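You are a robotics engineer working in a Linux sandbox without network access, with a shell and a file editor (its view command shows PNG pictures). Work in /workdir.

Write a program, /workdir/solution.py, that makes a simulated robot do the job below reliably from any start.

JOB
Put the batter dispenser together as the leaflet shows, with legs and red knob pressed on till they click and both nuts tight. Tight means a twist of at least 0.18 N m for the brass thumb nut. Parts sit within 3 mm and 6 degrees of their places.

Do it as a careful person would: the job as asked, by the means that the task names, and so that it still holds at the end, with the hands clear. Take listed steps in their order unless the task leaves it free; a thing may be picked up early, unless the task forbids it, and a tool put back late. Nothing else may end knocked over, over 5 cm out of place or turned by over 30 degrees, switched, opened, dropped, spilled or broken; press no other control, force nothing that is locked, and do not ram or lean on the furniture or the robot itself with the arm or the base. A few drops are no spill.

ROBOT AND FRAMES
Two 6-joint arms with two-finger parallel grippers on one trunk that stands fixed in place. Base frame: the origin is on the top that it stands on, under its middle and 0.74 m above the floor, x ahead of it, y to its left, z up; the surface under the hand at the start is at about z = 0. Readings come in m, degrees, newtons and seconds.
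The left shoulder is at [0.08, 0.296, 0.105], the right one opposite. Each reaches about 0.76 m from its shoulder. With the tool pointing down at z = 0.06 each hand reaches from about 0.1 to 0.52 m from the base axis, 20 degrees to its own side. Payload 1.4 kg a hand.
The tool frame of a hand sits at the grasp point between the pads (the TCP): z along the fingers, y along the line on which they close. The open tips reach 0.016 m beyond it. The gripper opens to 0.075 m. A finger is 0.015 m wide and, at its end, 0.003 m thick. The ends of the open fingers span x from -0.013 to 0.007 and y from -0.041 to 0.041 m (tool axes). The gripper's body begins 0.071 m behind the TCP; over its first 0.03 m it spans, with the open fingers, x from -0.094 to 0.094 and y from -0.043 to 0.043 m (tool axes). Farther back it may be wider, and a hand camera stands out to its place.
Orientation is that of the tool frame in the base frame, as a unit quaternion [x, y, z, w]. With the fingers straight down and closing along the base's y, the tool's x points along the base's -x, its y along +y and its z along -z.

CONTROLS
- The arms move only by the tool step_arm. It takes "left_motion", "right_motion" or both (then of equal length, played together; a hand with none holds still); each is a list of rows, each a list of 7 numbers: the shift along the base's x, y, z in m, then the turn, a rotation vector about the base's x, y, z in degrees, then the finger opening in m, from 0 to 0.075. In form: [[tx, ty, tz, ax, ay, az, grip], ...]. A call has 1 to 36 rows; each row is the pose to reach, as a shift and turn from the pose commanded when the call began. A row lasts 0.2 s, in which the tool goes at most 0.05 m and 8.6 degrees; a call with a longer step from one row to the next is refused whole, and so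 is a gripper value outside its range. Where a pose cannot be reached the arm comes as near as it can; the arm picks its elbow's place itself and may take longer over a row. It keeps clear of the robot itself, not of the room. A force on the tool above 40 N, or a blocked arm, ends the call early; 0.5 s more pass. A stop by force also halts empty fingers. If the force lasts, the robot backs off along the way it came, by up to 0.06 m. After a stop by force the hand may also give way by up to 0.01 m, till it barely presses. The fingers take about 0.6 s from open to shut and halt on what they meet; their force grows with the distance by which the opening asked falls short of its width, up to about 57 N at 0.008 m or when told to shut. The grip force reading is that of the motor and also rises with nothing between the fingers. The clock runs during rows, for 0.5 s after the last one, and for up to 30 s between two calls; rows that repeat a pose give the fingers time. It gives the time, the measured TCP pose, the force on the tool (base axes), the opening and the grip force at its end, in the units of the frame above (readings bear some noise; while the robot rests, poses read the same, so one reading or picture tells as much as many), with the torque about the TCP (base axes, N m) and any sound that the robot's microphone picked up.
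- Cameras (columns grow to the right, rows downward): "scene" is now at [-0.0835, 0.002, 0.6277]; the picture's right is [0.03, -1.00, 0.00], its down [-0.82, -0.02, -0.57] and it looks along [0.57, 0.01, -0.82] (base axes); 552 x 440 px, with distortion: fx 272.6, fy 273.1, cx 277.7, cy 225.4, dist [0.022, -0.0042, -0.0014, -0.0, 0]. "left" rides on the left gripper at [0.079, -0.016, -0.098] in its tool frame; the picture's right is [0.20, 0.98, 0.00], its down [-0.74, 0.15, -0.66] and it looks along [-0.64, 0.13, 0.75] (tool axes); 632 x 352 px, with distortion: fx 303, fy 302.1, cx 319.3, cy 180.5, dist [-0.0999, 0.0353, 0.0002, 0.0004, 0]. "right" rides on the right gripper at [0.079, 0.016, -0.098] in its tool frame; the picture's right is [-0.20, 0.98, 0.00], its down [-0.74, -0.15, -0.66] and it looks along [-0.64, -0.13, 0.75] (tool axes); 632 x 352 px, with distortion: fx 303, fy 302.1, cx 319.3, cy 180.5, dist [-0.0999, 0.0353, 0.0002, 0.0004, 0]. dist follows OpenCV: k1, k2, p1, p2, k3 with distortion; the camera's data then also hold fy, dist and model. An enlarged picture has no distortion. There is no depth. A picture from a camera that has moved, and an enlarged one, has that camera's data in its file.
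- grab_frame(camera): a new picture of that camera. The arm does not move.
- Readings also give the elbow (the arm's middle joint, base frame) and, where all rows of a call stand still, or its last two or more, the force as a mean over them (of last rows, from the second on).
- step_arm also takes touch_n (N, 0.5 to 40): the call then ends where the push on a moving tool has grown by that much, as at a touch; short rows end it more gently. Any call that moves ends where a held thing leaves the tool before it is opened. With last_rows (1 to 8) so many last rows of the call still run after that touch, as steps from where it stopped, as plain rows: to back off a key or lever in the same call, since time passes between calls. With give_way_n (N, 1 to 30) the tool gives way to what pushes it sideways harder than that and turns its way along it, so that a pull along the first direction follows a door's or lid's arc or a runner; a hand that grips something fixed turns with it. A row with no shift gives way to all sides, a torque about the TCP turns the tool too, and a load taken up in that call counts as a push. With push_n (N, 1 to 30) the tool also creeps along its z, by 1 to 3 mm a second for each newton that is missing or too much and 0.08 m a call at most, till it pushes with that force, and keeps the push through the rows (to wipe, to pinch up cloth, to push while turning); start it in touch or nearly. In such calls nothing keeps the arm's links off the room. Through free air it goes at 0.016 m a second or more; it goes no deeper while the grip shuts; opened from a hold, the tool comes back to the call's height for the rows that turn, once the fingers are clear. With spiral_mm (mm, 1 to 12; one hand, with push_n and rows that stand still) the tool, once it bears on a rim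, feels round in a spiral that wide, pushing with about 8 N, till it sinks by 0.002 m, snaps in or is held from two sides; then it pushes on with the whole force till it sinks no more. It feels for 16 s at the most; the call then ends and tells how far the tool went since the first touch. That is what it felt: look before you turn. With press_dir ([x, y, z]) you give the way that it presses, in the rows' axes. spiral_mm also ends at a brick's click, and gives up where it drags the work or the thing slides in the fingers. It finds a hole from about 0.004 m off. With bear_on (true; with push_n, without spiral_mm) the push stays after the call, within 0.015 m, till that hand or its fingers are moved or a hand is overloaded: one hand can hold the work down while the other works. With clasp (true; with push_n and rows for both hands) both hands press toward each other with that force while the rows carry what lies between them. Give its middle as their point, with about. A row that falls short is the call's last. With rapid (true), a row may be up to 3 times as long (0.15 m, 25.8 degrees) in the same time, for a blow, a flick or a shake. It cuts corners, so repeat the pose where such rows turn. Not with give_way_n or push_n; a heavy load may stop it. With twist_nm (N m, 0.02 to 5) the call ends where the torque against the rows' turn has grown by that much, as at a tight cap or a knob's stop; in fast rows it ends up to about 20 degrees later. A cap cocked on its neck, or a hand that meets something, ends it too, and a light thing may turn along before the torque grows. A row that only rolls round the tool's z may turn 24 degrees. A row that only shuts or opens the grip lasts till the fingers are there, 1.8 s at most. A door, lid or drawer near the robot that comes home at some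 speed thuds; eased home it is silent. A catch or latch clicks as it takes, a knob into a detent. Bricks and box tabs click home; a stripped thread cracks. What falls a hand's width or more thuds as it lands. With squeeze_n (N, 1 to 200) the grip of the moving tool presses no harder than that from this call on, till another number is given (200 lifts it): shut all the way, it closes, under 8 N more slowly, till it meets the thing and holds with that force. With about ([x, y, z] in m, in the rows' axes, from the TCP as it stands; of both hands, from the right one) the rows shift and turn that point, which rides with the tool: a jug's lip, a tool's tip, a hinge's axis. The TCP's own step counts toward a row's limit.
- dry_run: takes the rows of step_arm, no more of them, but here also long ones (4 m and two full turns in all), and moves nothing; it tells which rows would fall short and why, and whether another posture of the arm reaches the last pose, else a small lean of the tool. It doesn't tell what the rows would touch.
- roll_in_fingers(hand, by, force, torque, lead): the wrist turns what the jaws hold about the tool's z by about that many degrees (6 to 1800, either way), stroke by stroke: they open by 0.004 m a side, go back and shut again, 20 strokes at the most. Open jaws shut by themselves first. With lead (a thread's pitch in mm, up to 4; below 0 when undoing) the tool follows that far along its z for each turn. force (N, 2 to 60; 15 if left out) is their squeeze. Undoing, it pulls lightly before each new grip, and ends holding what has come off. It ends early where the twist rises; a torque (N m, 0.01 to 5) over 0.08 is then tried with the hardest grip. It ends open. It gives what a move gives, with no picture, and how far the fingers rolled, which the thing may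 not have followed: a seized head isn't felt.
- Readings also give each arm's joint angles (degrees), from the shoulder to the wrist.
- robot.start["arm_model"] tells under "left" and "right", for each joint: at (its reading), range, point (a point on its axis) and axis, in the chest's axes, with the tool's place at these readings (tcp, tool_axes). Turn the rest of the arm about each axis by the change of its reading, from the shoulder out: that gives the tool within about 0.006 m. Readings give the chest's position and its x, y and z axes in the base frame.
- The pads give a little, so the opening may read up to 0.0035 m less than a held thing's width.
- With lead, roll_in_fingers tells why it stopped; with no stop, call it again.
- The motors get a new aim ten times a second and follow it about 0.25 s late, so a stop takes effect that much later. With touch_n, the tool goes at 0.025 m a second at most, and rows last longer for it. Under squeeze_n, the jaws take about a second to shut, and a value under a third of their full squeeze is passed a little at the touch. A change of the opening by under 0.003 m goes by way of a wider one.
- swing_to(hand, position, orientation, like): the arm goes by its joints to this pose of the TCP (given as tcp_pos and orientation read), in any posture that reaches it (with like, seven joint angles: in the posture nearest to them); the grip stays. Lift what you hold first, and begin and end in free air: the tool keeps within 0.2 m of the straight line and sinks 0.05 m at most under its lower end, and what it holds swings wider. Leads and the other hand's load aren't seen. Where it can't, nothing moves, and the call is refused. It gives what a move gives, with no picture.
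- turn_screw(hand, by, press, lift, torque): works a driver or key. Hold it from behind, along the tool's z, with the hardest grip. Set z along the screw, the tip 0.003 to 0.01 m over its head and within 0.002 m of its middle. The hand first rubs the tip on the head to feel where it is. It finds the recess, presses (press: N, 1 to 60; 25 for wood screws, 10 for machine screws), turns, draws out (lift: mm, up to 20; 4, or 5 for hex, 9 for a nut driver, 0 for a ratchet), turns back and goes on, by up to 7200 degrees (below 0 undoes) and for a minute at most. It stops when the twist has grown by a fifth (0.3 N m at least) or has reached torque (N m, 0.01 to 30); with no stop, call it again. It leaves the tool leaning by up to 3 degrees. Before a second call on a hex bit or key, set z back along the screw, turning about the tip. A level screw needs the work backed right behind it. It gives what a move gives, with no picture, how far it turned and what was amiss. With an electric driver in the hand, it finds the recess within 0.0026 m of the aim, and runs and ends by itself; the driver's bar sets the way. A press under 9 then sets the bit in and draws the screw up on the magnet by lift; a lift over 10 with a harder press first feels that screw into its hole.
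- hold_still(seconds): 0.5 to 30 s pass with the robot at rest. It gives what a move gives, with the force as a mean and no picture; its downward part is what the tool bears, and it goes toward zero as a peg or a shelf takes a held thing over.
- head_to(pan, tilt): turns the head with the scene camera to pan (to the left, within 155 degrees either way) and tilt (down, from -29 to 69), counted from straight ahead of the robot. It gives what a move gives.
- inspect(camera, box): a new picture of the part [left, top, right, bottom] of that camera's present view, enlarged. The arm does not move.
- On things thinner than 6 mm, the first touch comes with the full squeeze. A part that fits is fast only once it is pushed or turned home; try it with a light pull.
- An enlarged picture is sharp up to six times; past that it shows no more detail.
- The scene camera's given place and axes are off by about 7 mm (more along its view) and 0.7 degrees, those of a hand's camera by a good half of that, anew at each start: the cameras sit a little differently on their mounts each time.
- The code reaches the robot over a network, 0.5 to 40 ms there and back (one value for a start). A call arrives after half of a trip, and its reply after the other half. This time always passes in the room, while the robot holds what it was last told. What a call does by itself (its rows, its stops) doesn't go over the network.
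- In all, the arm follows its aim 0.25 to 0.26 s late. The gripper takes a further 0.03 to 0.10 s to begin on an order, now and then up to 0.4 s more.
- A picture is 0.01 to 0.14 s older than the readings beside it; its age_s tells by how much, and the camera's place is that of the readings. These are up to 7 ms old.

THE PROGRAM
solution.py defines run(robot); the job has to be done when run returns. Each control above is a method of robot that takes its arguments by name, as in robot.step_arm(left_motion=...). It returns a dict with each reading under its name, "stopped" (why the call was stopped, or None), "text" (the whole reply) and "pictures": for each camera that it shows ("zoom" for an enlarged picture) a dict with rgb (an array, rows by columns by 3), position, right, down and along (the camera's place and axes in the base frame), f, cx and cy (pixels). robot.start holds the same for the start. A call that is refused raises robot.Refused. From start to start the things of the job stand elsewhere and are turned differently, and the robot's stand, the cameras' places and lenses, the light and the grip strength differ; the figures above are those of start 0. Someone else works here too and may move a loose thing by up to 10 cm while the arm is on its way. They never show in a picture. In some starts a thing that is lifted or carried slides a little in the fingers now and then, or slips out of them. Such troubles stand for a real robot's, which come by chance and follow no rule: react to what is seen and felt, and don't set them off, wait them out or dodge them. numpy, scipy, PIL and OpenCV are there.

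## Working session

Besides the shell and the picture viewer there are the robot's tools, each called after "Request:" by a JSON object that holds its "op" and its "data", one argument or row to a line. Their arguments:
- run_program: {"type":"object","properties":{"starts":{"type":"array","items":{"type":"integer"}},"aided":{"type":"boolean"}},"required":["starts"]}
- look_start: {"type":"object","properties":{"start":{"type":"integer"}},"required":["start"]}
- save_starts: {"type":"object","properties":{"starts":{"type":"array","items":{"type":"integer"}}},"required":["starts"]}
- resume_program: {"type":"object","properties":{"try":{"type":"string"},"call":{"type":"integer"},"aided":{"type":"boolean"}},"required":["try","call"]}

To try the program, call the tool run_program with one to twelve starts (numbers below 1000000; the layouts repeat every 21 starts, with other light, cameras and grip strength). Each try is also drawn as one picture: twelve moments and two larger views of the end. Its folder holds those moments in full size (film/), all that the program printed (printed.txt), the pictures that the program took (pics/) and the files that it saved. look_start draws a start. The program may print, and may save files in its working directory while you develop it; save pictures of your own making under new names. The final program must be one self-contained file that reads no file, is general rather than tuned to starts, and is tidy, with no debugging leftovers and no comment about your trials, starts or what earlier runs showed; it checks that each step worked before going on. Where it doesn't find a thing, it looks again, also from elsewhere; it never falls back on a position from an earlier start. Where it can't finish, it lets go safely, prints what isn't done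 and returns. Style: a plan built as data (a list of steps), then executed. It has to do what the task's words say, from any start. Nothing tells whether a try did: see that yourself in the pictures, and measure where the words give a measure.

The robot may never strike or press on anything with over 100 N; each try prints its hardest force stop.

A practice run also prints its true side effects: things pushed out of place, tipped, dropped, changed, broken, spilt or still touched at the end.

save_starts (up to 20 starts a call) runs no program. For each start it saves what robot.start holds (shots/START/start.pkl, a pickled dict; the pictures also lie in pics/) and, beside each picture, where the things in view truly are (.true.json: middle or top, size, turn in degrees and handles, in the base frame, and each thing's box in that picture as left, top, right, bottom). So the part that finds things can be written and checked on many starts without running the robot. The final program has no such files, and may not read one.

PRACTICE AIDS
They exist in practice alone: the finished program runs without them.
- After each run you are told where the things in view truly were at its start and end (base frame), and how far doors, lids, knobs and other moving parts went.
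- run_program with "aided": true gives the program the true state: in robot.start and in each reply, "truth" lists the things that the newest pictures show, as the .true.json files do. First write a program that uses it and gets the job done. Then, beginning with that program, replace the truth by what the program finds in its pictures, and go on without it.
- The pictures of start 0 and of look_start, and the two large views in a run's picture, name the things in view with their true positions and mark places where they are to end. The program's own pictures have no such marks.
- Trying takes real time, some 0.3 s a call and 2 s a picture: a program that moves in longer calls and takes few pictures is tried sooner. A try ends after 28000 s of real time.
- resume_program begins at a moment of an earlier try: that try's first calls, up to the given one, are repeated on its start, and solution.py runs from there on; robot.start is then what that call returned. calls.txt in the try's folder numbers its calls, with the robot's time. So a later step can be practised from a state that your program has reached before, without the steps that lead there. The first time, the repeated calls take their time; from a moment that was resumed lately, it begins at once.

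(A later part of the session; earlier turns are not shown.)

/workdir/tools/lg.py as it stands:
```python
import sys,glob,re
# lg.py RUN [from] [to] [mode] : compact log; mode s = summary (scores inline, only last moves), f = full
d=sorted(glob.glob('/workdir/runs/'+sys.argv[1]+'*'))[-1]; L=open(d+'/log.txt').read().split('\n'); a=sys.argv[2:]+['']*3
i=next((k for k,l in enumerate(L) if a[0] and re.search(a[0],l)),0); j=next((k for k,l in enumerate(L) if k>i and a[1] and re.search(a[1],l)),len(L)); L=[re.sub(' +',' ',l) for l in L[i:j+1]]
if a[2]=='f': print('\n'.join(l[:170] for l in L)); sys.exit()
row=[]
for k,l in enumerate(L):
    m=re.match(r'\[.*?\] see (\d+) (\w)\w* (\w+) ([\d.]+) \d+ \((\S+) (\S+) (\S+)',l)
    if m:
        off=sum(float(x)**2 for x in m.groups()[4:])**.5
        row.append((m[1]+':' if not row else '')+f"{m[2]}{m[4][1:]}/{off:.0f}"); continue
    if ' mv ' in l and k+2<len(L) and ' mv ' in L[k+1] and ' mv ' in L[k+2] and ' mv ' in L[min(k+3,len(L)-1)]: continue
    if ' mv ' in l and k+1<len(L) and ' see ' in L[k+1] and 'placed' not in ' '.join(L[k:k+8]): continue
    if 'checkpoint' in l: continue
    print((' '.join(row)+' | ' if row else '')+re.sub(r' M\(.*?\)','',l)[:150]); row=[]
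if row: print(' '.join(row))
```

```bash
cd /workdir; python3 tools/lg.py 034_start63 "STEP 4" "" 2>&1 | head -14 | cut -c1-260; python3 tools/lg.py 034_start45 "" "" 2>&1 | grep -a "HOLD\|STEP 1[02]\|MISS\|put by" | cut -c1-330 | head -30; grep -a -A1 -B3 "MISS ring" runs/034_start{46,77}/log.txt | cut -c1-150
```

```text
[139 221s] STEP 4 press in leg 2
[140 221s] HOLD leg 1.02 left 45 [30, 30] (424 264 10)
076:l.59/5 l.58/1 l.55/3 l.57/0 | [154 246s] picked F(-0.1 0.2 -1.1) a-r(0.3 0.5 3.4) w10.8 off (-0.5 -0.0 -1.0 0.0 0.2 0.0)
080:l.80/2 s.72/0 l.40/1 s.35/1 | [158 255s] measured True (-0.1 3.7 41.0 -0.0 -0.6 -0.1) slid (0.4 0.5 0.5 -0.0 -0.3 0.0) local (-1.6 0.9 -1.1 0.4 0.0 -0.3)
[159 260s] mv 3 (1.2 0.4 30.4 0.6 0.1 -0.0) F(0.0 -1.3 0.4) a-r(-1.0 0.5 1.2) w10.8
[160 261s] mv 3 (1.2 1.0 23.4 0.4 -0.1 -0.1) F(0.5 -1.7 1.5) a-r(-2.0 -0.1 1.8) w10.8
084:l.76/0 s.76/0 l.39/1 s.28/3 | [163 262s] measured True (-1.3 -1.4 20.8 -0.9 0.3 0.2) slid (-0.3 0.0 0.3 0.1 -0.4 -0.1) local (-2.0 0.9 -0.9 0.4 -0.0 -0.2)
[164 266s] mv 3 (-0.9 -1.7 17.1 -0.5 -0.0 0.2) F(0.0 0.7 0.4) a-r(-0.3 1.4 0.3) w10.8
[165 267s] mv 3 (-0.2 0.5 12.8 0.5 0.2 0.1) F(-0.1 1.2 -1.6) a-r(-0.3 1.5 1.4) w10.8
[166 268s] mv 4 (0.4 0.6 9.0 0.3 -0.0 0.1) F(0.1 -0.3 -0.1) a-r(-0.7 1.2 -1.5) w10.8
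[166 268s] entered True -3.0
[171 276s] mv 5 (3.0 -12.1 -4.2 -3.9 -1.0 -0.2) F(-4.9 12.0 17.3) a-r(-2.2 9.3 -36.7) w10.8
[172 277s] mv 5 (2.8 -13.3 -1.9 -4.3 -1.0 -0.2) F(-2.1 5.1 -1.7) a-r(0.2 0.7 -2.2) w10.8
088:l.67/4 s.66/5 l.48/1 s.67/4 | [175 279s] measured True (-0.4 -0.9 3.5 2.0 1.8 1.3) slid (1.4 -0.4 -4.6 0.2 2.6 -0.2) local (1.9 -2.5 -1.4 0.5 0.2 1.4)
[63 98s] HOLD cup 1.15 right 34 [60, 130] (347 186 0)
[95 145s] HOLD bar 0.96 left 45 [180, 180] (179 -270 0)
[120 194s] put by True (296 237 0)
[160 254s] HOLD leg 0.98 right 54 [90, 130] (441 66 10)
[197 316s] HOLD leg 1.02 right 45 [120, 160] (450 114 10)
[233 380s] HOLD leg 1.02 left 45 [60, 110] (442 18 10)
[284 467s] HOLD ring 1.17 right 20 [0, 0] (184 -29 0)
[324 534s] HOLD funnel 1.04 right 40 [0, 0] (450 -442 0)
[367 604s] HOLD plunger 1.06 right 40 [100, 180] (432 -28 4)
[409 670s] put by False (296 237 0)
[409 670s] HOLD bar 1.23 left 12 [180, 180] (296 237 0)
[428 713s] put by True (240 -3 0)
[428 713s] HOLD bar 1.09 right 34 [0, 0] (240 -3 0)
[540 883s] STEP 10 set nut 1 on its stud
[541 883s] HOLD nut 1.12 right 28 [230, 170] (154 -498 0)
[729 1247s] STEP 12 set nut 2 on its stud
runs/034_start46/log.txt-[216 352s] HOLD ring 1.16 left 20 [0, 0] (265 419 0)
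runs/034_start46/log.txt-[220 362s]    see 108 left 7solids 0.68 358 (-4.7 3.4 -1.5 0.4 0.1 -0.1)
runs/034_start46/log.txt-[222 369s]    see 109 left 7solids 0.06 604 (-1.2 -0.8 -0.7 0.0 0.0 -0.4)
runs/034_start46/log.txt:[222 369s] MISS ring
runs/034_start46/log.txt-[222 369s] SETBACK the ring is not where it was
--
runs/034_start77/log.txt-[214 347s] HOLD ring 1.17 left 20 [0, 0] (299 308 0)
runs/034_start77/log.txt-[218 355s]    see 108 left 7solids 0.64 403 (-1.6 0.2 -1.2 0.2 0.1 -0.0)
runs/034_start77/log.txt-[220 362s]    see 109 left 7solids 0.06 455 (-1.2 -2.3 0.7 -0.0 -0.1 -1.0)
runs/034_start77/log.txt:[220 362s] MISS ring
runs/034_start77/log.txt-[220 362s] SETBACK the ring is not where it was
```

```bash
cd /workdir && wc -l src/*.py && ls runs | tail -15
```

```text
   177 src/10_geometry.py
   245 src/20_shapes.py
   207 src/30_vision.py
   226 src/40_robot.py
   173 src/50_table.py
    87 src/60_grasps.py
   226 src/70_survey.py
    88 src/75_calibrate.py
    80 src/78_measure.py
   259 src/80_skills.py
   383 src/90_plan.py
  2151 total
033_start68
033_start70
033_start71
033_start73
034_start45
034_start46
034_start61
034_start62
034_start63
034_start72
034_start73
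034_start74
034_start77
034_start78
034_start80
```

```bash
cd /workdir && cat src/90_plan.py src/80_skills.py
```

```text
# ---------------------------------------------------------------- the job

# Where the parts belong, in the base's frame (millimetres, and a turn).
PLACES = {
    "base": [(0, 0, 0, 0)], "cup": [(0, 0, 10.4, 0)], "leg": [(*s, 12, 0) for s in SOCKETS],
    "ring": [(0, 0, 129.3, 0)], "funnel": [(0, 0, 66.3, 0)], "plunger": [(0, 0, 71.6, 0)],
    "bar": [(0, 0, 181.3, 90)], "nut": [(*s, 191.4 + THREAD / MM, 0) for s in STUDS], "knob": [(0, 0, 209.6, 0)],
}
# How a part is set in: what it sits on, the heights over its place at which it meets that and from
# which it is lowered, the things to aim by, the width and height of the view that shows them, how
# many millimetres beyond its place the soft arm aims, push by push, and whether it clicks.
Seat = namedtuple("Seat", "on entries drop anchors width lift pushes clicks")
LIGHT, FIRM = (2, 8), (3, 10, 18, 28, 40)
SEATS = {
    "cup": Seat("base", (0.005,), 0.03, ("base",), 0.17, 0.005, LIGHT, False),
    "leg": Seat("base", (0.012,), 0.038, ("base", "cup"), 0.15, 0.022, FIRM, True),
    "ring": Seat("base", (0.012,), 0.035, ("base", "cup", "leg"), 0.24, -0.018, LIGHT, False),
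    "funnel": Seat("ring", (0.015,), 0.085, ("ring",), 0.22, 0.085, LIGHT, False),
    "plunger": Seat("funnel", (0.018,), 0.125, ("funnel",), 0.2, 0.11, LIGHT, False),
    "bar": Seat("funnel", (0.038, 0.023), 0.056, ("funnel", "plunger"), 0.17, 0.018, LIGHT, False),
    "nut": Seat("funnel", (0.0057,), 0.026, ("funnel", "plunger", "bar"), 0.1, -0.002, (1,), False),
    "knob": Seat("plunger", (0.01,), 0.03, ("funnel", "plunger", "bar", "nut"), 0.14, 0.0, FIRM, True),
}
STANDS = {
    "funnel": Seat("rest", (0.015,), 0.09, ("rest",), 0.22, 0.085, LIGHT, False),
    "leg": Seat("block", (0.012,), 0.038, ("block",), 0.25, 0.012, LIGHT, False),
    "plunger": Seat("block", (0.018,), 0.042, ("block",), 0.25, 0.018, LIGHT, False),
}
# Poses on a stand in which a part can be left for a while; small parts can be gripped more aslant from there.
PERCHES = {"funnel": turned(pose(), range(0, 360, 15)), "leg": LEGS_IN_BLOCK, "plunger": [PLUNGER_IN_BLOCK],
           **dict.fromkeys(("nut", "knob"), [pose([x, 0, 0.022]) for x in (-0.048, 0, 0.048)])}
FREE_SPOTS = list(product(np.arange(0.14, 0.56, 0.05), np.arange(-0.24, 0.25, 0.06)))
MEETINGS = [pose(p, rz(yaw)) for p in product((0.24, 0.32, 0.4), (-0.16, -0.08, 0, 0.08, 0.16), (0.13, 0.19, 0.25))
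            for yaw in (70, 90, 110)]
GOOD_HOLD = 0.3


def places(kind):
    return [pose(np.array(p[:3]) * MM, rz(p[3])) for p in PLACES[kind]]


def upright(T):
    return pose(T[:3, 3], rz(heading(T[:3, 0])))


class Job:
    def __init__(self, robot):
        self.rig = Rig(robot)
        self.table = Table(self.rig)
        self.survey = Survey(self.table)
        self.noted = set()

    def count(self, what):
        """How many there are by now of what a step of the plan brings about."""
        if what == "calibrated arm":
            return sum(bool(arm.records) for arm in self.rig.arms)
        if what == "tight nut":
            return sum(nut.tight for nut in self.table.all("nut", True))
        return len(self.table.all(what, True)) + (what in self.noted)

    def holder(self):
        return next((arm for arm in self.rig.arms if arm.held), None)

    def know(self, *kinds):
        """Makes sure that the base and a loose thing of each of the kinds are where the table has them."""
        def lacking():
            return self.survey.missing(["base"]) + [k for k in kinds if not self.loose(k)]

        for arm in self.rig.arms:
            arm.local = pose()
        self.survey.glance()
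        if lacking():
            self.survey.update(["base", *kinds])
        if lacking():
            raise Setback(f"can't find the {lacking()[0]}")

    def loose(self, kind):
        return [t for t in self.table.all(kind, False) if t.sure]

    def goals(self, kind):
        """The places that are still open for a part; of a leg's, the one farthest from the block."""
        table, on = self.table, SEATS[kind].on
        under = table.all(on, True)[0].T @ inv(places(on)[0])
        goals = [upright(under @ T) for T in places(kind)]
        goals = [g for g in goals if all(norm(g[:3, 3] - t.T[:3, 3]) > 0.03 for t in table.all(kind, True))]
        if kind == "leg":
            start = shoulder(np.sign(table.all("block")[0].T[1, 3]))
            return [max(goals, key=lambda g: norm(g[:3, 3] - start))]
        return goals

    def built(self):
        """The dispenser as it will stand, up to the plunger."""
        base = self.table.all("base")[0].T
        return [Thing(kind, base @ T, True) for kind in ("leg", "ring", "funnel", "plunger") for T in places(kind)]

    def roomy(self, thing, poses, others):
        """The poses, at most 30, in which a part has most room."""
        points = np.array([apply(T, skin(thing.kind)) for T in poses])
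        room = gaps(np.pad(points, ((0, 0), (0, 0), (0, 1))), others + FEET).min(1)
        order = np.argsort(-room - self.table.random.uniform(0, 0.01, len(room)))
        return [poses[i] for i in order if room[i] > 0.02][:30]

    def spots(self, thing):
        """Poses in which a part can be left for a while, on the table and on its stand."""
        table, found = self.table, []
        if thing.kind not in STANDS:
            yaws = (0,) if thing.kind in ROUND_PARTS else (0, 45, 90, 135)
            others = table.solids([thing]) + [s for t in self.built() for s in t.solids()]
            found += self.roomy(thing, [pose([x, y, 0], rz(yaw)) for x, y in FREE_SPOTS for yaw in yaws], others)
        for stand in table.all(RIDES_ON.get(thing.kind, "block")) if thing.kind in PERCHES else ():
            found += self.roomy(thing, [stand.T @ T for T in PERCHES[thing.kind]], table.solids([thing, stand]))
        return found

    @contextmanager
    def foreseeing(self):
        """For the time being, the table holds the dispenser as it will stand."""
        now, built = self.table.things, self.built()
        self.table.things = [t for t in now if all(t.kind != part.kind for part in built)] + built
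        yield
        self.table.things = now

    def hold_for(self, thing, start, goal=None, drop=None):
        sites = [Site(start, HANDLING[thing.kind].lift)]
        if goal is not None:
            sites.append(Site(goal, drop or SEATS[thing.kind].drop))
        return best_hold(self.table, thing, sites, self.rig.arms)

    def choose(self, kind):
        """The part, hold and goal that serve best for the next part of a kind."""
        options = [(thing, self.hold_for(thing, thing.T, goal), goal)
                   for goal in self.goals(kind) for thing in self.loose(kind)]
        return max(options, key=lambda o: o[1].merit)

    def reachable(self, arm, poses, drop):
        """The one of some poses, turned as suits best, to which the part can be taken as it is held."""
        turns = HANDLING[arm.held.kind].turns
        merits = np.array([rate(self.table, arm, arm.held, Site(T, drop), [inv(arm.grip)], turns)[0] for T in poses])
        if len(poses) and merits.max() > 0:
            i, j = np.unravel_index(merits.argmax(), merits.shape)
            return poses[i] @ pose(R=rz(turns[j]))
        return None

    def fetch(self, thing, hold):
        table, arm = self.table, hold.arm
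        grasp = pose(R=rz(hold.turns[0])) @ hold.grasp
        table.park(self.rig.other(arm))
        hover(table, arm, thing, grasp)
        self.survey.glance()
        close_in(table, arm, thing, grasp)
        grip(table, arm, thing, grasp)
        arm.shift(raised(arm.tool(), HANDLING[thing.kind].lift + 0.006))

    def views(self, cameras, goal, seat):
        anchors = [t for kind in seat.anchors for t in self.table.all(kind, kind not in RIDES_ON.values())]
        return anchored(self.table, cameras, anchors, goal[:3, 3] + UP * seat.lift, seat.width)

    def watch(self, arm, goal, seat, poses):
        """Posts the other arm beside a goal; returns a function that takes anchored views of the goal."""
        watcher = post_watcher(self.table, arm, goal[:3, 3] + UP * (seat.lift + 0.006), poses)
        return lambda: self.views([*watcher, arm, self.rig.head], goal, seat)

    def set_in(self, arm, goal, seat):
        """Carries the held part to its goal, sets it in by sight, and measures where it has come to rest."""
        table, thing, end = self.table, arm.held, goal @ inv(arm.grip)
        table.reach(arm, raised(end, seat.drop))
        look = self.watch(arm, goal, seat, [arm.tool(), end, end @ BACK_OFF])
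        try:
            for _ in range(4):
                if insert(table, arm, goal, seat, look):
                    break
                withdraw(arm, goal, seat.entries[0] + 0.016)
            else:
                raise Setback(f"the {thing.kind} doesn't go home")
        except Setback:
            withdraw(arm, goal, seat.drop)
            raise
        release(arm)
        thing.T, thing.fitted = goal, seat is SEATS[thing.kind]
        found = goal if seat.clicks else find_standing(table, thing, look())
        if found is None:
            thing.fitted = thing.sure = False
            raise Setback(f"the {thing.kind} has not stayed in its place")
        if misplaced(found, goal, 1.5):
            thing.T, thing.fitted = found, False
            raise Setback(f"the {thing.kind} doesn't sit right")
        if thing.kind in ("cup", "ring", "funnel"):
            thing.T = found

    def set_aside(self, arm, spots=None):
        """Leaves the held part on its stand or on the table."""
        thing, stand = arm.held, STANDS.get(arm.held.kind)
        if stand:
            self.know(stand.on)
        spot = self.reachable(arm, spots or self.spots(thing), stand.drop if stand else 0.025)
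        if spot is None:
            raise Setback(f"no room to put the {thing.kind} down")
        if stand:
            self.set_in(arm, spot, stand)
            self.table.miss(thing)
        else:
            self.table.reach(arm, raised(spot, 0.025) @ inv(arm.grip))
            lay_down(arm, spot)

    def put_by(self, thing, onward):
        """Moves a part to a spot that suits what comes next, as rated by `onward`; tells whether there is one."""
        lift, options = HANDLING[thing.kind].lift, []
        for spot in self.spots(thing):
            merit = onward(spot)
            if merit > 0:
                hold = self.hold_for(thing, thing.T, spot, lift)
                options.append((min(hold.merit, merit), hold, spot))
                if options[-1][0] > 0.6:
                    break
        merit, hold, spot = max(options, key=lambda o: o[0], default=(0, None, None))
        if merit > 0:
            self.fetch(thing, hold)
            if thing.kind in STANDS:
                spot = min(self.spots(thing), key=lambda T: norm(T - spot), default=spot)
            self.set_aside(hold.arm, [spot])
        return merit > 0

    def hand_over(self, bar, goal):
        """Gets the bar into a hand that leans farther than it could over the table, by way of the other hand."""
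        table, end = self.table, Site(goal, SEATS["bar"].drop)
        taker = best_hold(table, bar, [end], self.rig.arms, TAKING).arm or self.rig.arms[0]
        giver = self.rig.other(taker)

        def giving(*poses):
            return best_hold(table, bar, [Site(T, 0.02) for T in poses], [giver], GIVING)

        def taking(T):
            return best_hold(table, bar, [Site(T, 0.02), end], [taker], TAKING)

        meeting = max(self.roomy(bar, MEETINGS, table.solids([bar])),
                      key=lambda T: min(giving(T).merit, taking(T).merit))
        if taking(meeting).arm and giving(bar.T, meeting).merit < GOOD_HOLD:
            self.put_by(bar, lambda T: giving(T, meeting).merit)
        hold = giving(bar.T, meeting)
        if not hold.arm or not taking(meeting).arm:
            raise Setback("no way to carry the bar")
        self.fetch(bar, hold)
        table.reach(giver, meeting @ pose(R=rz(hold.turns[1])) @ hold.grasp)
        hold = taking(giver.tool() @ giver.grip)
        if not hold.arm:
            raise Setback("no way to take the bar over")
        take_over(table, giver, hold)
        table.park(giver)

    def recover(self):
        """After a setback, notes what has left the fingers."""
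        arm = self.holder()
        if arm and not holds(arm, arm.held.kind):
            arm.held.sure, arm.held = False, None

    def give_up(self):
        """Puts down what is held and takes the hands away, as far as that can be done."""
        for way in (self.set_aside, self.set_aside, lambda arm: lay_down(arm, None)):
            with suppress(Setback):
                self.recover()
                if self.holder():
                    way(self.holder())
        for arm in self.rig.arms:
            with suppress(Setback):
                self.table.park(arm)

    # ---- the steps of the plan

    def get_ready(self, _):
        if not self.table.things:
            for arm in self.rig.arms:
                rise(arm)
        self.survey.update(["base"])
        self.know()
        for arm in self.rig.arms:
            if not arm.records:
                calibrate(self.table, arm)

    def make_room(self, what):
        """Moves small parts that could not be taken up once the dispenser stands beside them."""
        if self.holder():
            self.set_aside(self.holder())
        for kind in ("bar", "nut", "knob"):
            if self.survey.missing([kind]):
                self.survey.update([kind])
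            for thing in self.loose(kind):
                def later(T):
                    with self.foreseeing():
                        return self.hold_for(thing, T).merit

                if later(thing.T) < min(0.8, self.hold_for(thing, thing.T).merit - 0.2):
                    self.put_by(thing, later)
        self.noted.add(what)

    def fit(self, kind):
        """Fetches a part, by way of a spot where it is gripped anew if need be, and sets it in."""
        if not self.holder():
            self.know(kind)
            thing, hold, goal = self.choose(kind)
            if hold.merit < GOOD_HOLD and self.put_by(thing, lambda T: self.hold_for(thing, T, goal).merit):
                self.know(kind)
                thing, hold, goal = self.choose(kind)
            if hold.merit < GOOD_HOLD and kind == "bar":
                self.hand_over(thing, goal)
            elif hold.arm:
                self.fetch(thing, hold)
            else:
                raise Setback(f"no way to carry the {kind}")
        arm = self.holder()
        self.know()
        goal = self.reachable(arm, self.goals(kind), SEATS[kind].drop) if arm.held.kind == kind else None
        if goal is None:
            self.set_aside(arm)
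            raise Setback(f"the {kind} has to be gripped anew")
        self.set_in(arm, goal, SEATS[kind])

    def tighten(self, _):
        """Screws down the nut that sits loose on its stud, and checks that it has come down on the bar."""
        table = self.table
        self.know()
        nut = next(t for t in table.all("nut", True) if not t.tight)
        nut.T, top = pose(nut.T[:3, 3]), table.all("bar")[0].T[2, 3] + 0.01
        arm, grasp, swing = widest_swing(table, nut, pose(np.r_[nut.T[:2, 3], top]))
        table.park(self.rig.other(arm))
        hover(table, arm, nut, grasp)
        if find_standing(table, nut, self.views([arm, self.rig.head], nut.T, SEATS["nut"])) is None:
            nut.fitted = nut.sure = False
            raise Setback("the nut has left its stud")
        close_in(table, arm, nut, grasp)
        try:
            screw_down(table, arm, nut, grasp, swing)
        finally:
            let_go(arm, "nut")
        seated = pose(np.r_[nut.T[:2, 3], top])
        nut.T = raised(seated, 1.5 * MM)
        found = find_standing(table, nut, self.watch(arm, nut.T, SEATS["nut"], [arm.tool()])())
        if found is None or misplaced(found, seated, 0.8):
            nut.T[2, 3] = (nut.T if found is None else found)[2, 3]
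            raise Setback("the nut has not come down on the bar")
        nut.T, nut.tight = seated, True

    def stand_back(self, what):
        for arm in self.rig.arms:
            self.table.park(arm)
        self.noted.add(what)


# A step is done once there are `count` of `what`.
Step = namedtuple("Step", "title action what count")
PLAN = [
    Step("find the base and calibrate the arms", Job.get_ready, "calibrated arm", 2),
    Step("set the cup into its seat", Job.fit, "cup", 1),
    Step("clear the room round the base", Job.make_room, "room", 1),
    *[Step(f"press in leg {n}", Job.fit, "leg", n) for n in (1, 2, 3)],
    Step("lay the ring on the legs", Job.fit, "ring", 1),
    Step("hang the funnel in the ring", Job.fit, "funnel", 1),
    Step("stand the plunger in the funnel", Job.fit, "plunger", 1),
    Step("lay the bar over plunger and studs", Job.fit, "bar", 1),
    Step("set nut 1 on its stud", Job.fit, "nut", 1),
    Step("tighten nut 1", Job.tighten, "tight nut", 1),
    Step("set nut 2 on its stud", Job.fit, "nut", 2),
    Step("tighten nut 2", Job.tighten, "tight nut", 2),
    Step("press on the knob", Job.fit, "knob", 1),
    Step("take the hands away", Job.stand_back, "hands clear", 1),
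]
ATTEMPTS = 6


def run(robot):
    """Takes the first step that is not done, again and again; after a setback it looks and tries anew."""
    job, attempts = Job(robot), Counter()
    while left := [step for step in PLAN if job.count(step.what) < step.count]:
        step = left[0]
        attempts[step] += 1
        if attempts[step] > ATTEMPTS:
            job.give_up()
            print("Not done:", "; ".join(step.title for step in left))
            return
        try:
            step.action(job, step.what)
        except Setback as setback:
            print(f"{step.title}: {setback}")
            job.recover()
    print("The dispenser is assembled.")
# ---------------------------------------------------------------- taking and leaving parts

ROUND_PARTS = ("cup", "leg", "plunger", "nut", "knob")
VIEW_WIDTH = {"cup": 0.09, "leg": 0.2, "ring": 0.16, "funnel": 0.2, "plunger": 0.2, "bar": 0.13, "nut": 0.05,
              "knob": 0.05}


def spot(table, arm, thing, point, mm):
    """Finds a thing with the hand's camera, some `mm` from where it is thought to be."""
    view = arm.look(point, VIEW_WIDTH[thing.kind] + 4 * mm * MM)
    group = [thing] if thing.fitted else table.group(thing)
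    solids = [s.moved(inv(thing.T)) for t in group for s in t.solids()]
    round_, first = len(group) == 1 and thing.kind in ROUND_PARTS, mm > 5
    cover = doubt((mm, mm, min(0.6 * mm, 6)), (0.5, 0.5, 0.1 if round_ else min(mm / 2, 5)))
    guesses = turned(thing.T, (0, -8, 8, -16, 16) if first and thing.kind not in ROUND_PARTS else (0,))
    blockers = table.blockers(arm, group)
    sight = view.locate(solids, guesses, cover, 3 * mm * MM, blockers, 5)
    seen = sight.score > (0.47 if mm > 10 else FAINT)
    if first and thing.kind == "ring":
        sight = view.best_turn(solids, sight, cover, blockers)
        seen = sight.score > FOUND and abs(between(thing.T, sight.T)[5]) < 25
    if seen:
        level = thing.T if thing.fitted else shifted(thing.T, between(thing.T, sight.T) * [1, 1, 0, 0, 0, 1])
        arm.local, move = level @ inv(sight.T) @ arm.local, level @ inv(thing.T)
        for t in group:
            t.T = move @ t.T
    return seen


def holds(arm, kind):
    width = arm.value("gripper_width")
    return abs(width - HANDLING[kind].width) < 0.004 and width > 0.0012


def backed(T, distance):
    return T @ pose(-distance * UP)


def hover(table, arm, thing, grasp):
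    """Takes the open hand to where it has a grasp straight ahead."""
    arm.opening, far = HANDLING[thing.kind].opening, 0.045
    while far < 0.13:
        q = arm.solve(backed(thing.T @ grasp, far + 0.015))
        if slack(q) < 5 or table.clearance(arm, [q], arm.opening, [thing])[0][0] < 0.012:
            break
        far += 0.015
    table.reach(arm, backed(thing.T @ grasp, far))


def close_in(table, arm, thing, grasp, passed=False):
    """Brings the open fingers round a thing by sight. Of a rod, little may show from afar; of a bar
    that is `passed` end on, little from near."""
    needed = (1, 2) if thing.kind in ("leg", "plunger") else (0,) if passed else (0, 1, 2)
    stages = (((7, 18), (0.04,)), ((5,), (0.02, 0.008)), ((2,), (0.003, 0)), ((1.5,), ()))
    for stage, (spreads, backs) in enumerate(stages):
        seen = thing.sure and any(spot(table, arm, thing, (thing.T @ grasp)[:3, 3], mm) for mm in spreads)
        if not thing.sure or stage in needed and not seen:
            raise table.miss(thing)
        for back in backs:
            arm.shift(backed(thing.T @ grasp, back))
    arm.settle(thing.T @ grasp)


def grip(table, arm, thing, grasp):
    arm.jaws(0.0)
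    if not holds(arm, thing.kind):
        let_go(arm, thing.kind)
        raise table.miss(thing)
    off = untwist(inv(arm.tool()) @ thing.T @ grasp)
    arm.held, arm.grip = thing, twist(off * [1, 0, 1, 0, 1, 0]) @ inv(grasp)


def take_over(table, giver, hold):
    """Takes a part out of the other hand."""
    thing, grasp = giver.held, pose(R=rz(hold.turns[0])) @ hold.grasp
    thing.T, giver.held = giver.tool() @ giver.grip, None
    try:
        hover(table, hold.arm, thing, grasp)
        close_in(table, hold.arm, thing, grasp, passed=True)
        grip(table, hold.arm, thing, grasp)
    except Setback:
        giver.held, thing.sure = thing, True
        table.park(hold.arm)
        raise
    let_go(giver, thing.kind)


def let_go(arm, kind):
    arm.jaws(HANDLING[kind].opening)
    arm.held = None
    arm.shift(arm.tool() @ BACK_OFF)


def release(arm):
    arm.held.T = arm.tool() @ arm.grip
    let_go(arm, arm.held.kind)


def height(arm, goal):
    return (arm.tool() @ arm.grip)[2, 3] - goal[2, 3]


def line_up(table, arm, goal, entry, look):
    """Brings the held part down until it is about to enter its place, measuring on the way."""
    for clear in ((0.02, 0.012, 0.008), (0.004, 0.002)):
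        if height(arm, goal) < entry + 0.012 and clear[-1] > 0.005:
            continue
        if not measure(table, arm, look()):
            raise Setback(f"the {arm.held.kind} is not seen in the hand")
        for gap in clear:
            if height(arm, goal) > entry + gap or gap < 0.01:
                arm.shift(raised(goal, entry + gap) @ inv(arm.grip))
    for _ in range(3):
        off = between(arm.tool() @ arm.grip, goal)
        if norm(off[:2]) > 0.8 * MM:
            arm.shift(raised(goal, height(arm, goal)) @ inv(arm.grip))


def enter(arm, goal, entry):
    """Lowers the held part lightly into the mouth of its place. If it lands on the rim instead, it
    rubs round in growing circles. Tells whether it has dropped in."""
    low = raised(arm.aimed(), entry - 0.006 - height(arm, goal))
    arm.glide(low, 0.1)
    landed = arm.tool()
    for radius in (1.8 * MM, 3 * MM, 4.2 * MM):
        if height(arm, goal) < entry - 0.003:
            break
        circle = [pose(radius * rz(a)[:, 0]) @ low for a in range(0, 391, 30)] + [low] * 2
        arm.send([chain(arm.side, arm.solve(T))[3] for T in circle])
    found = between(landed, arm.tool())[:3] * [1, 1, 0]
    if norm(found) > MM:
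        arm.glide(pose(found) @ low)
    return height(arm, goal) < entry - 0.003


def press(arm, goal, seat):
    """Lowers the held part home, and presses harder while it has not come there."""
    start, way = arm.aimed(), height(arm, goal)
    for beyond in np.array(seat.pushes) * MM:
        if not (arm.rig.clicked() if seat.clicks else height(arm, goal) < 1.2 * MM):
            arm.glide(raised(start, -way - beyond), 0.1)
        if beyond > 0.005 and height(arm, goal) > 0.006:
            break
    return arm.rig.clicked() if seat.clicks else height(arm, goal) < 3.5 * MM


def relax(arm):
    """Takes the push off the tool."""
    arm.glide(arm.tool())


def withdraw(arm, goal, clear):
    """Lifts the held part straight up until it is `clear` over its goal."""
    relax(arm)
    arm.shift(raised(arm.tool(), max(clear - height(arm, goal), 0)))


def lay_down(arm, spot):
    """Lowers the held part until the table bears it, at a spot or just as it hangs, and lets go."""
    thing, T = arm.held, arm.tool() @ arm.grip
    if spot is None:
        spot = raised(T, -apply(T, skin(thing.kind))[:, 2].min())
    arm.glide(shifted(arm.aimed(), between(arm.tool(), raised(spot, -0.012) @ inv(arm.grip))), 0.1)
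    relax(arm)
    release(arm)
    thing.T = pose(thing.T[:3, 3] * [1, 1, 0] + spot[2, 3] * UP, align(thing.T[:3, 2], spot[:3, 2]) @ thing.T[:3, :3])


def misplaced(T, goal, margin):
    """Whether a part lies farther from its goal than `margin` times 3 mm or 6 degrees."""
    return norm(between(goal, T)[:3]) > margin * 3 * MM or lean(inv(goal) @ T) > margin * 6


def insert(table, arm, goal, seat, look):
    """Tries once to bring the held part home; tells whether it is there."""
    arm.rig.heard = ""
    for entry in seat.entries:
        line_up(table, arm, goal, entry, look)
        if not enter(arm, goal, entry):
            return False
    if not press(arm, goal, seat):
        return False
    relax(arm)
    if not seat.clicks:
        measure(table, arm, look())
    return seat.clicks or height(arm, goal) < 2.5 * MM and not misplaced(arm.held.T, goal, 2)


# ---------------------------------------------------------------- screwing a nut down

TIGHT = 0.3
THREAD = 6.2 * MM
MOST_TURNS = 10


def widest_swing(table, nut, seated):
    """The arm and grasp that can turn a nut farthest in one stroke, and the angle of that stroke."""
    options, grasps = [], HANDLING["nut"].grasps
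    for arm in table.rig.arms:
        turns = heading(nut.T[:3, 3] - shoulder(arm.side)) + np.arange(90, -91, -6)
        ratings = [rate(table, arm, nut, Site(T, 0.004), grasps, turns) for T in (nut.T, seated)]
        for grasp, merits in zip(grasps, np.min(ratings, axis=0)):
            for run in np.split(np.arange(len(turns)), np.flatnonzero(merits < 0.3)):
                run = turns[run[merits[run] >= 0.3]]
                if len(run) > 4:
                    options.append((arm, pose(R=rz(run[0])) @ grasp, run[0] - run[-1], tilt_of(grasp)))
    if not options:
        raise Setback("no room to turn the nut")
    return max(options, key=lambda o: o[2] - 1.5 * abs(o[3] - 42))[:3]


def screw_down(table, arm, nut, grasp, swing):
    """Turns a nut stroke by stroke, the tilted hand swinging round its axis, until two strokes in a
    row meet the twist of a tight nut. The fingers stand open round the nut before and after."""
    axis, drift = arm.aimed() @ inv(grasp), np.zeros(3)

    def stroke(first, last, **options):
        """Gripping, the hand follows the nut down; open, it keeps well above the bar."""
        shares = np.linspace(first, last, 2 + int(20 * abs(last - first)))
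        heights = np.full(len(shares), -MM) if options else 3 * MM * np.minimum(4 * shares, 1)
        poses = [pose(k * drift + z * UP) @ axis @ pose(R=rz(-k * swing)) @ grasp for k, z in zip(shares, heights)]
        return arm.follow([arm.solve(T) for T in poses], 0.8 if options else 1.0, **options)

    def offset():
        between_pads = pose((arm.tool() @ inv(grasp))[:3, 3])
        view = arm.look(between_pads[:3, 3] + 0.006 * UP, 0.06)
        sight = view.locate(SHAPES["nut"], view.depths(between_pads, 0.005), doubt(3, 0.3), 0.01,
                            table.blockers(arm, [nut]), 5)
        if sight.score < FAINT:
            raise Setback("the nut is not between the fingers")
        return sight.T[:3, 3] - between_pads[:3, 3]

    stroke(0, 1)
    far = offset() + 3 * MM * UP
    stroke(1, 0)
    drift = far - offset()
    torques, tight = [], 0
    for _ in range(int(MOST_TURNS * 360 / swing)):
        off = offset()
        axis = pose(0.8 * off) @ axis
        if norm(off) > 1.2 * MM:
            stroke(0, 0)
        arm.jaws(0.0)
        if not holds(arm, "nut"):
            raise Setback("the fingers have missed the nut")
        stopped = stroke(0, 1, twist_nm=TIGHT)
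        torques.append(arm.value("ft_torque")[2])
        tight = tight + 1 if stopped or torques[-1] - min(np.median(torques), 0.15) > TIGHT else 0
        share, now = 1, arm.aimed() @ inv(grasp)
        if stopped:
            share = np.clip(-wrap(heading((inv(axis) @ now)[:3, 0])) / swing, 0, 1)
            axis = pose(now[:3, 3] - share * drift + MM * UP, axis[:3, :3])
        arm.jaws(HANDLING["nut"].opening)
        if tight == 2:
            return
        stroke(share, 0)
    raise Setback("the nut doesn't get tight")
```

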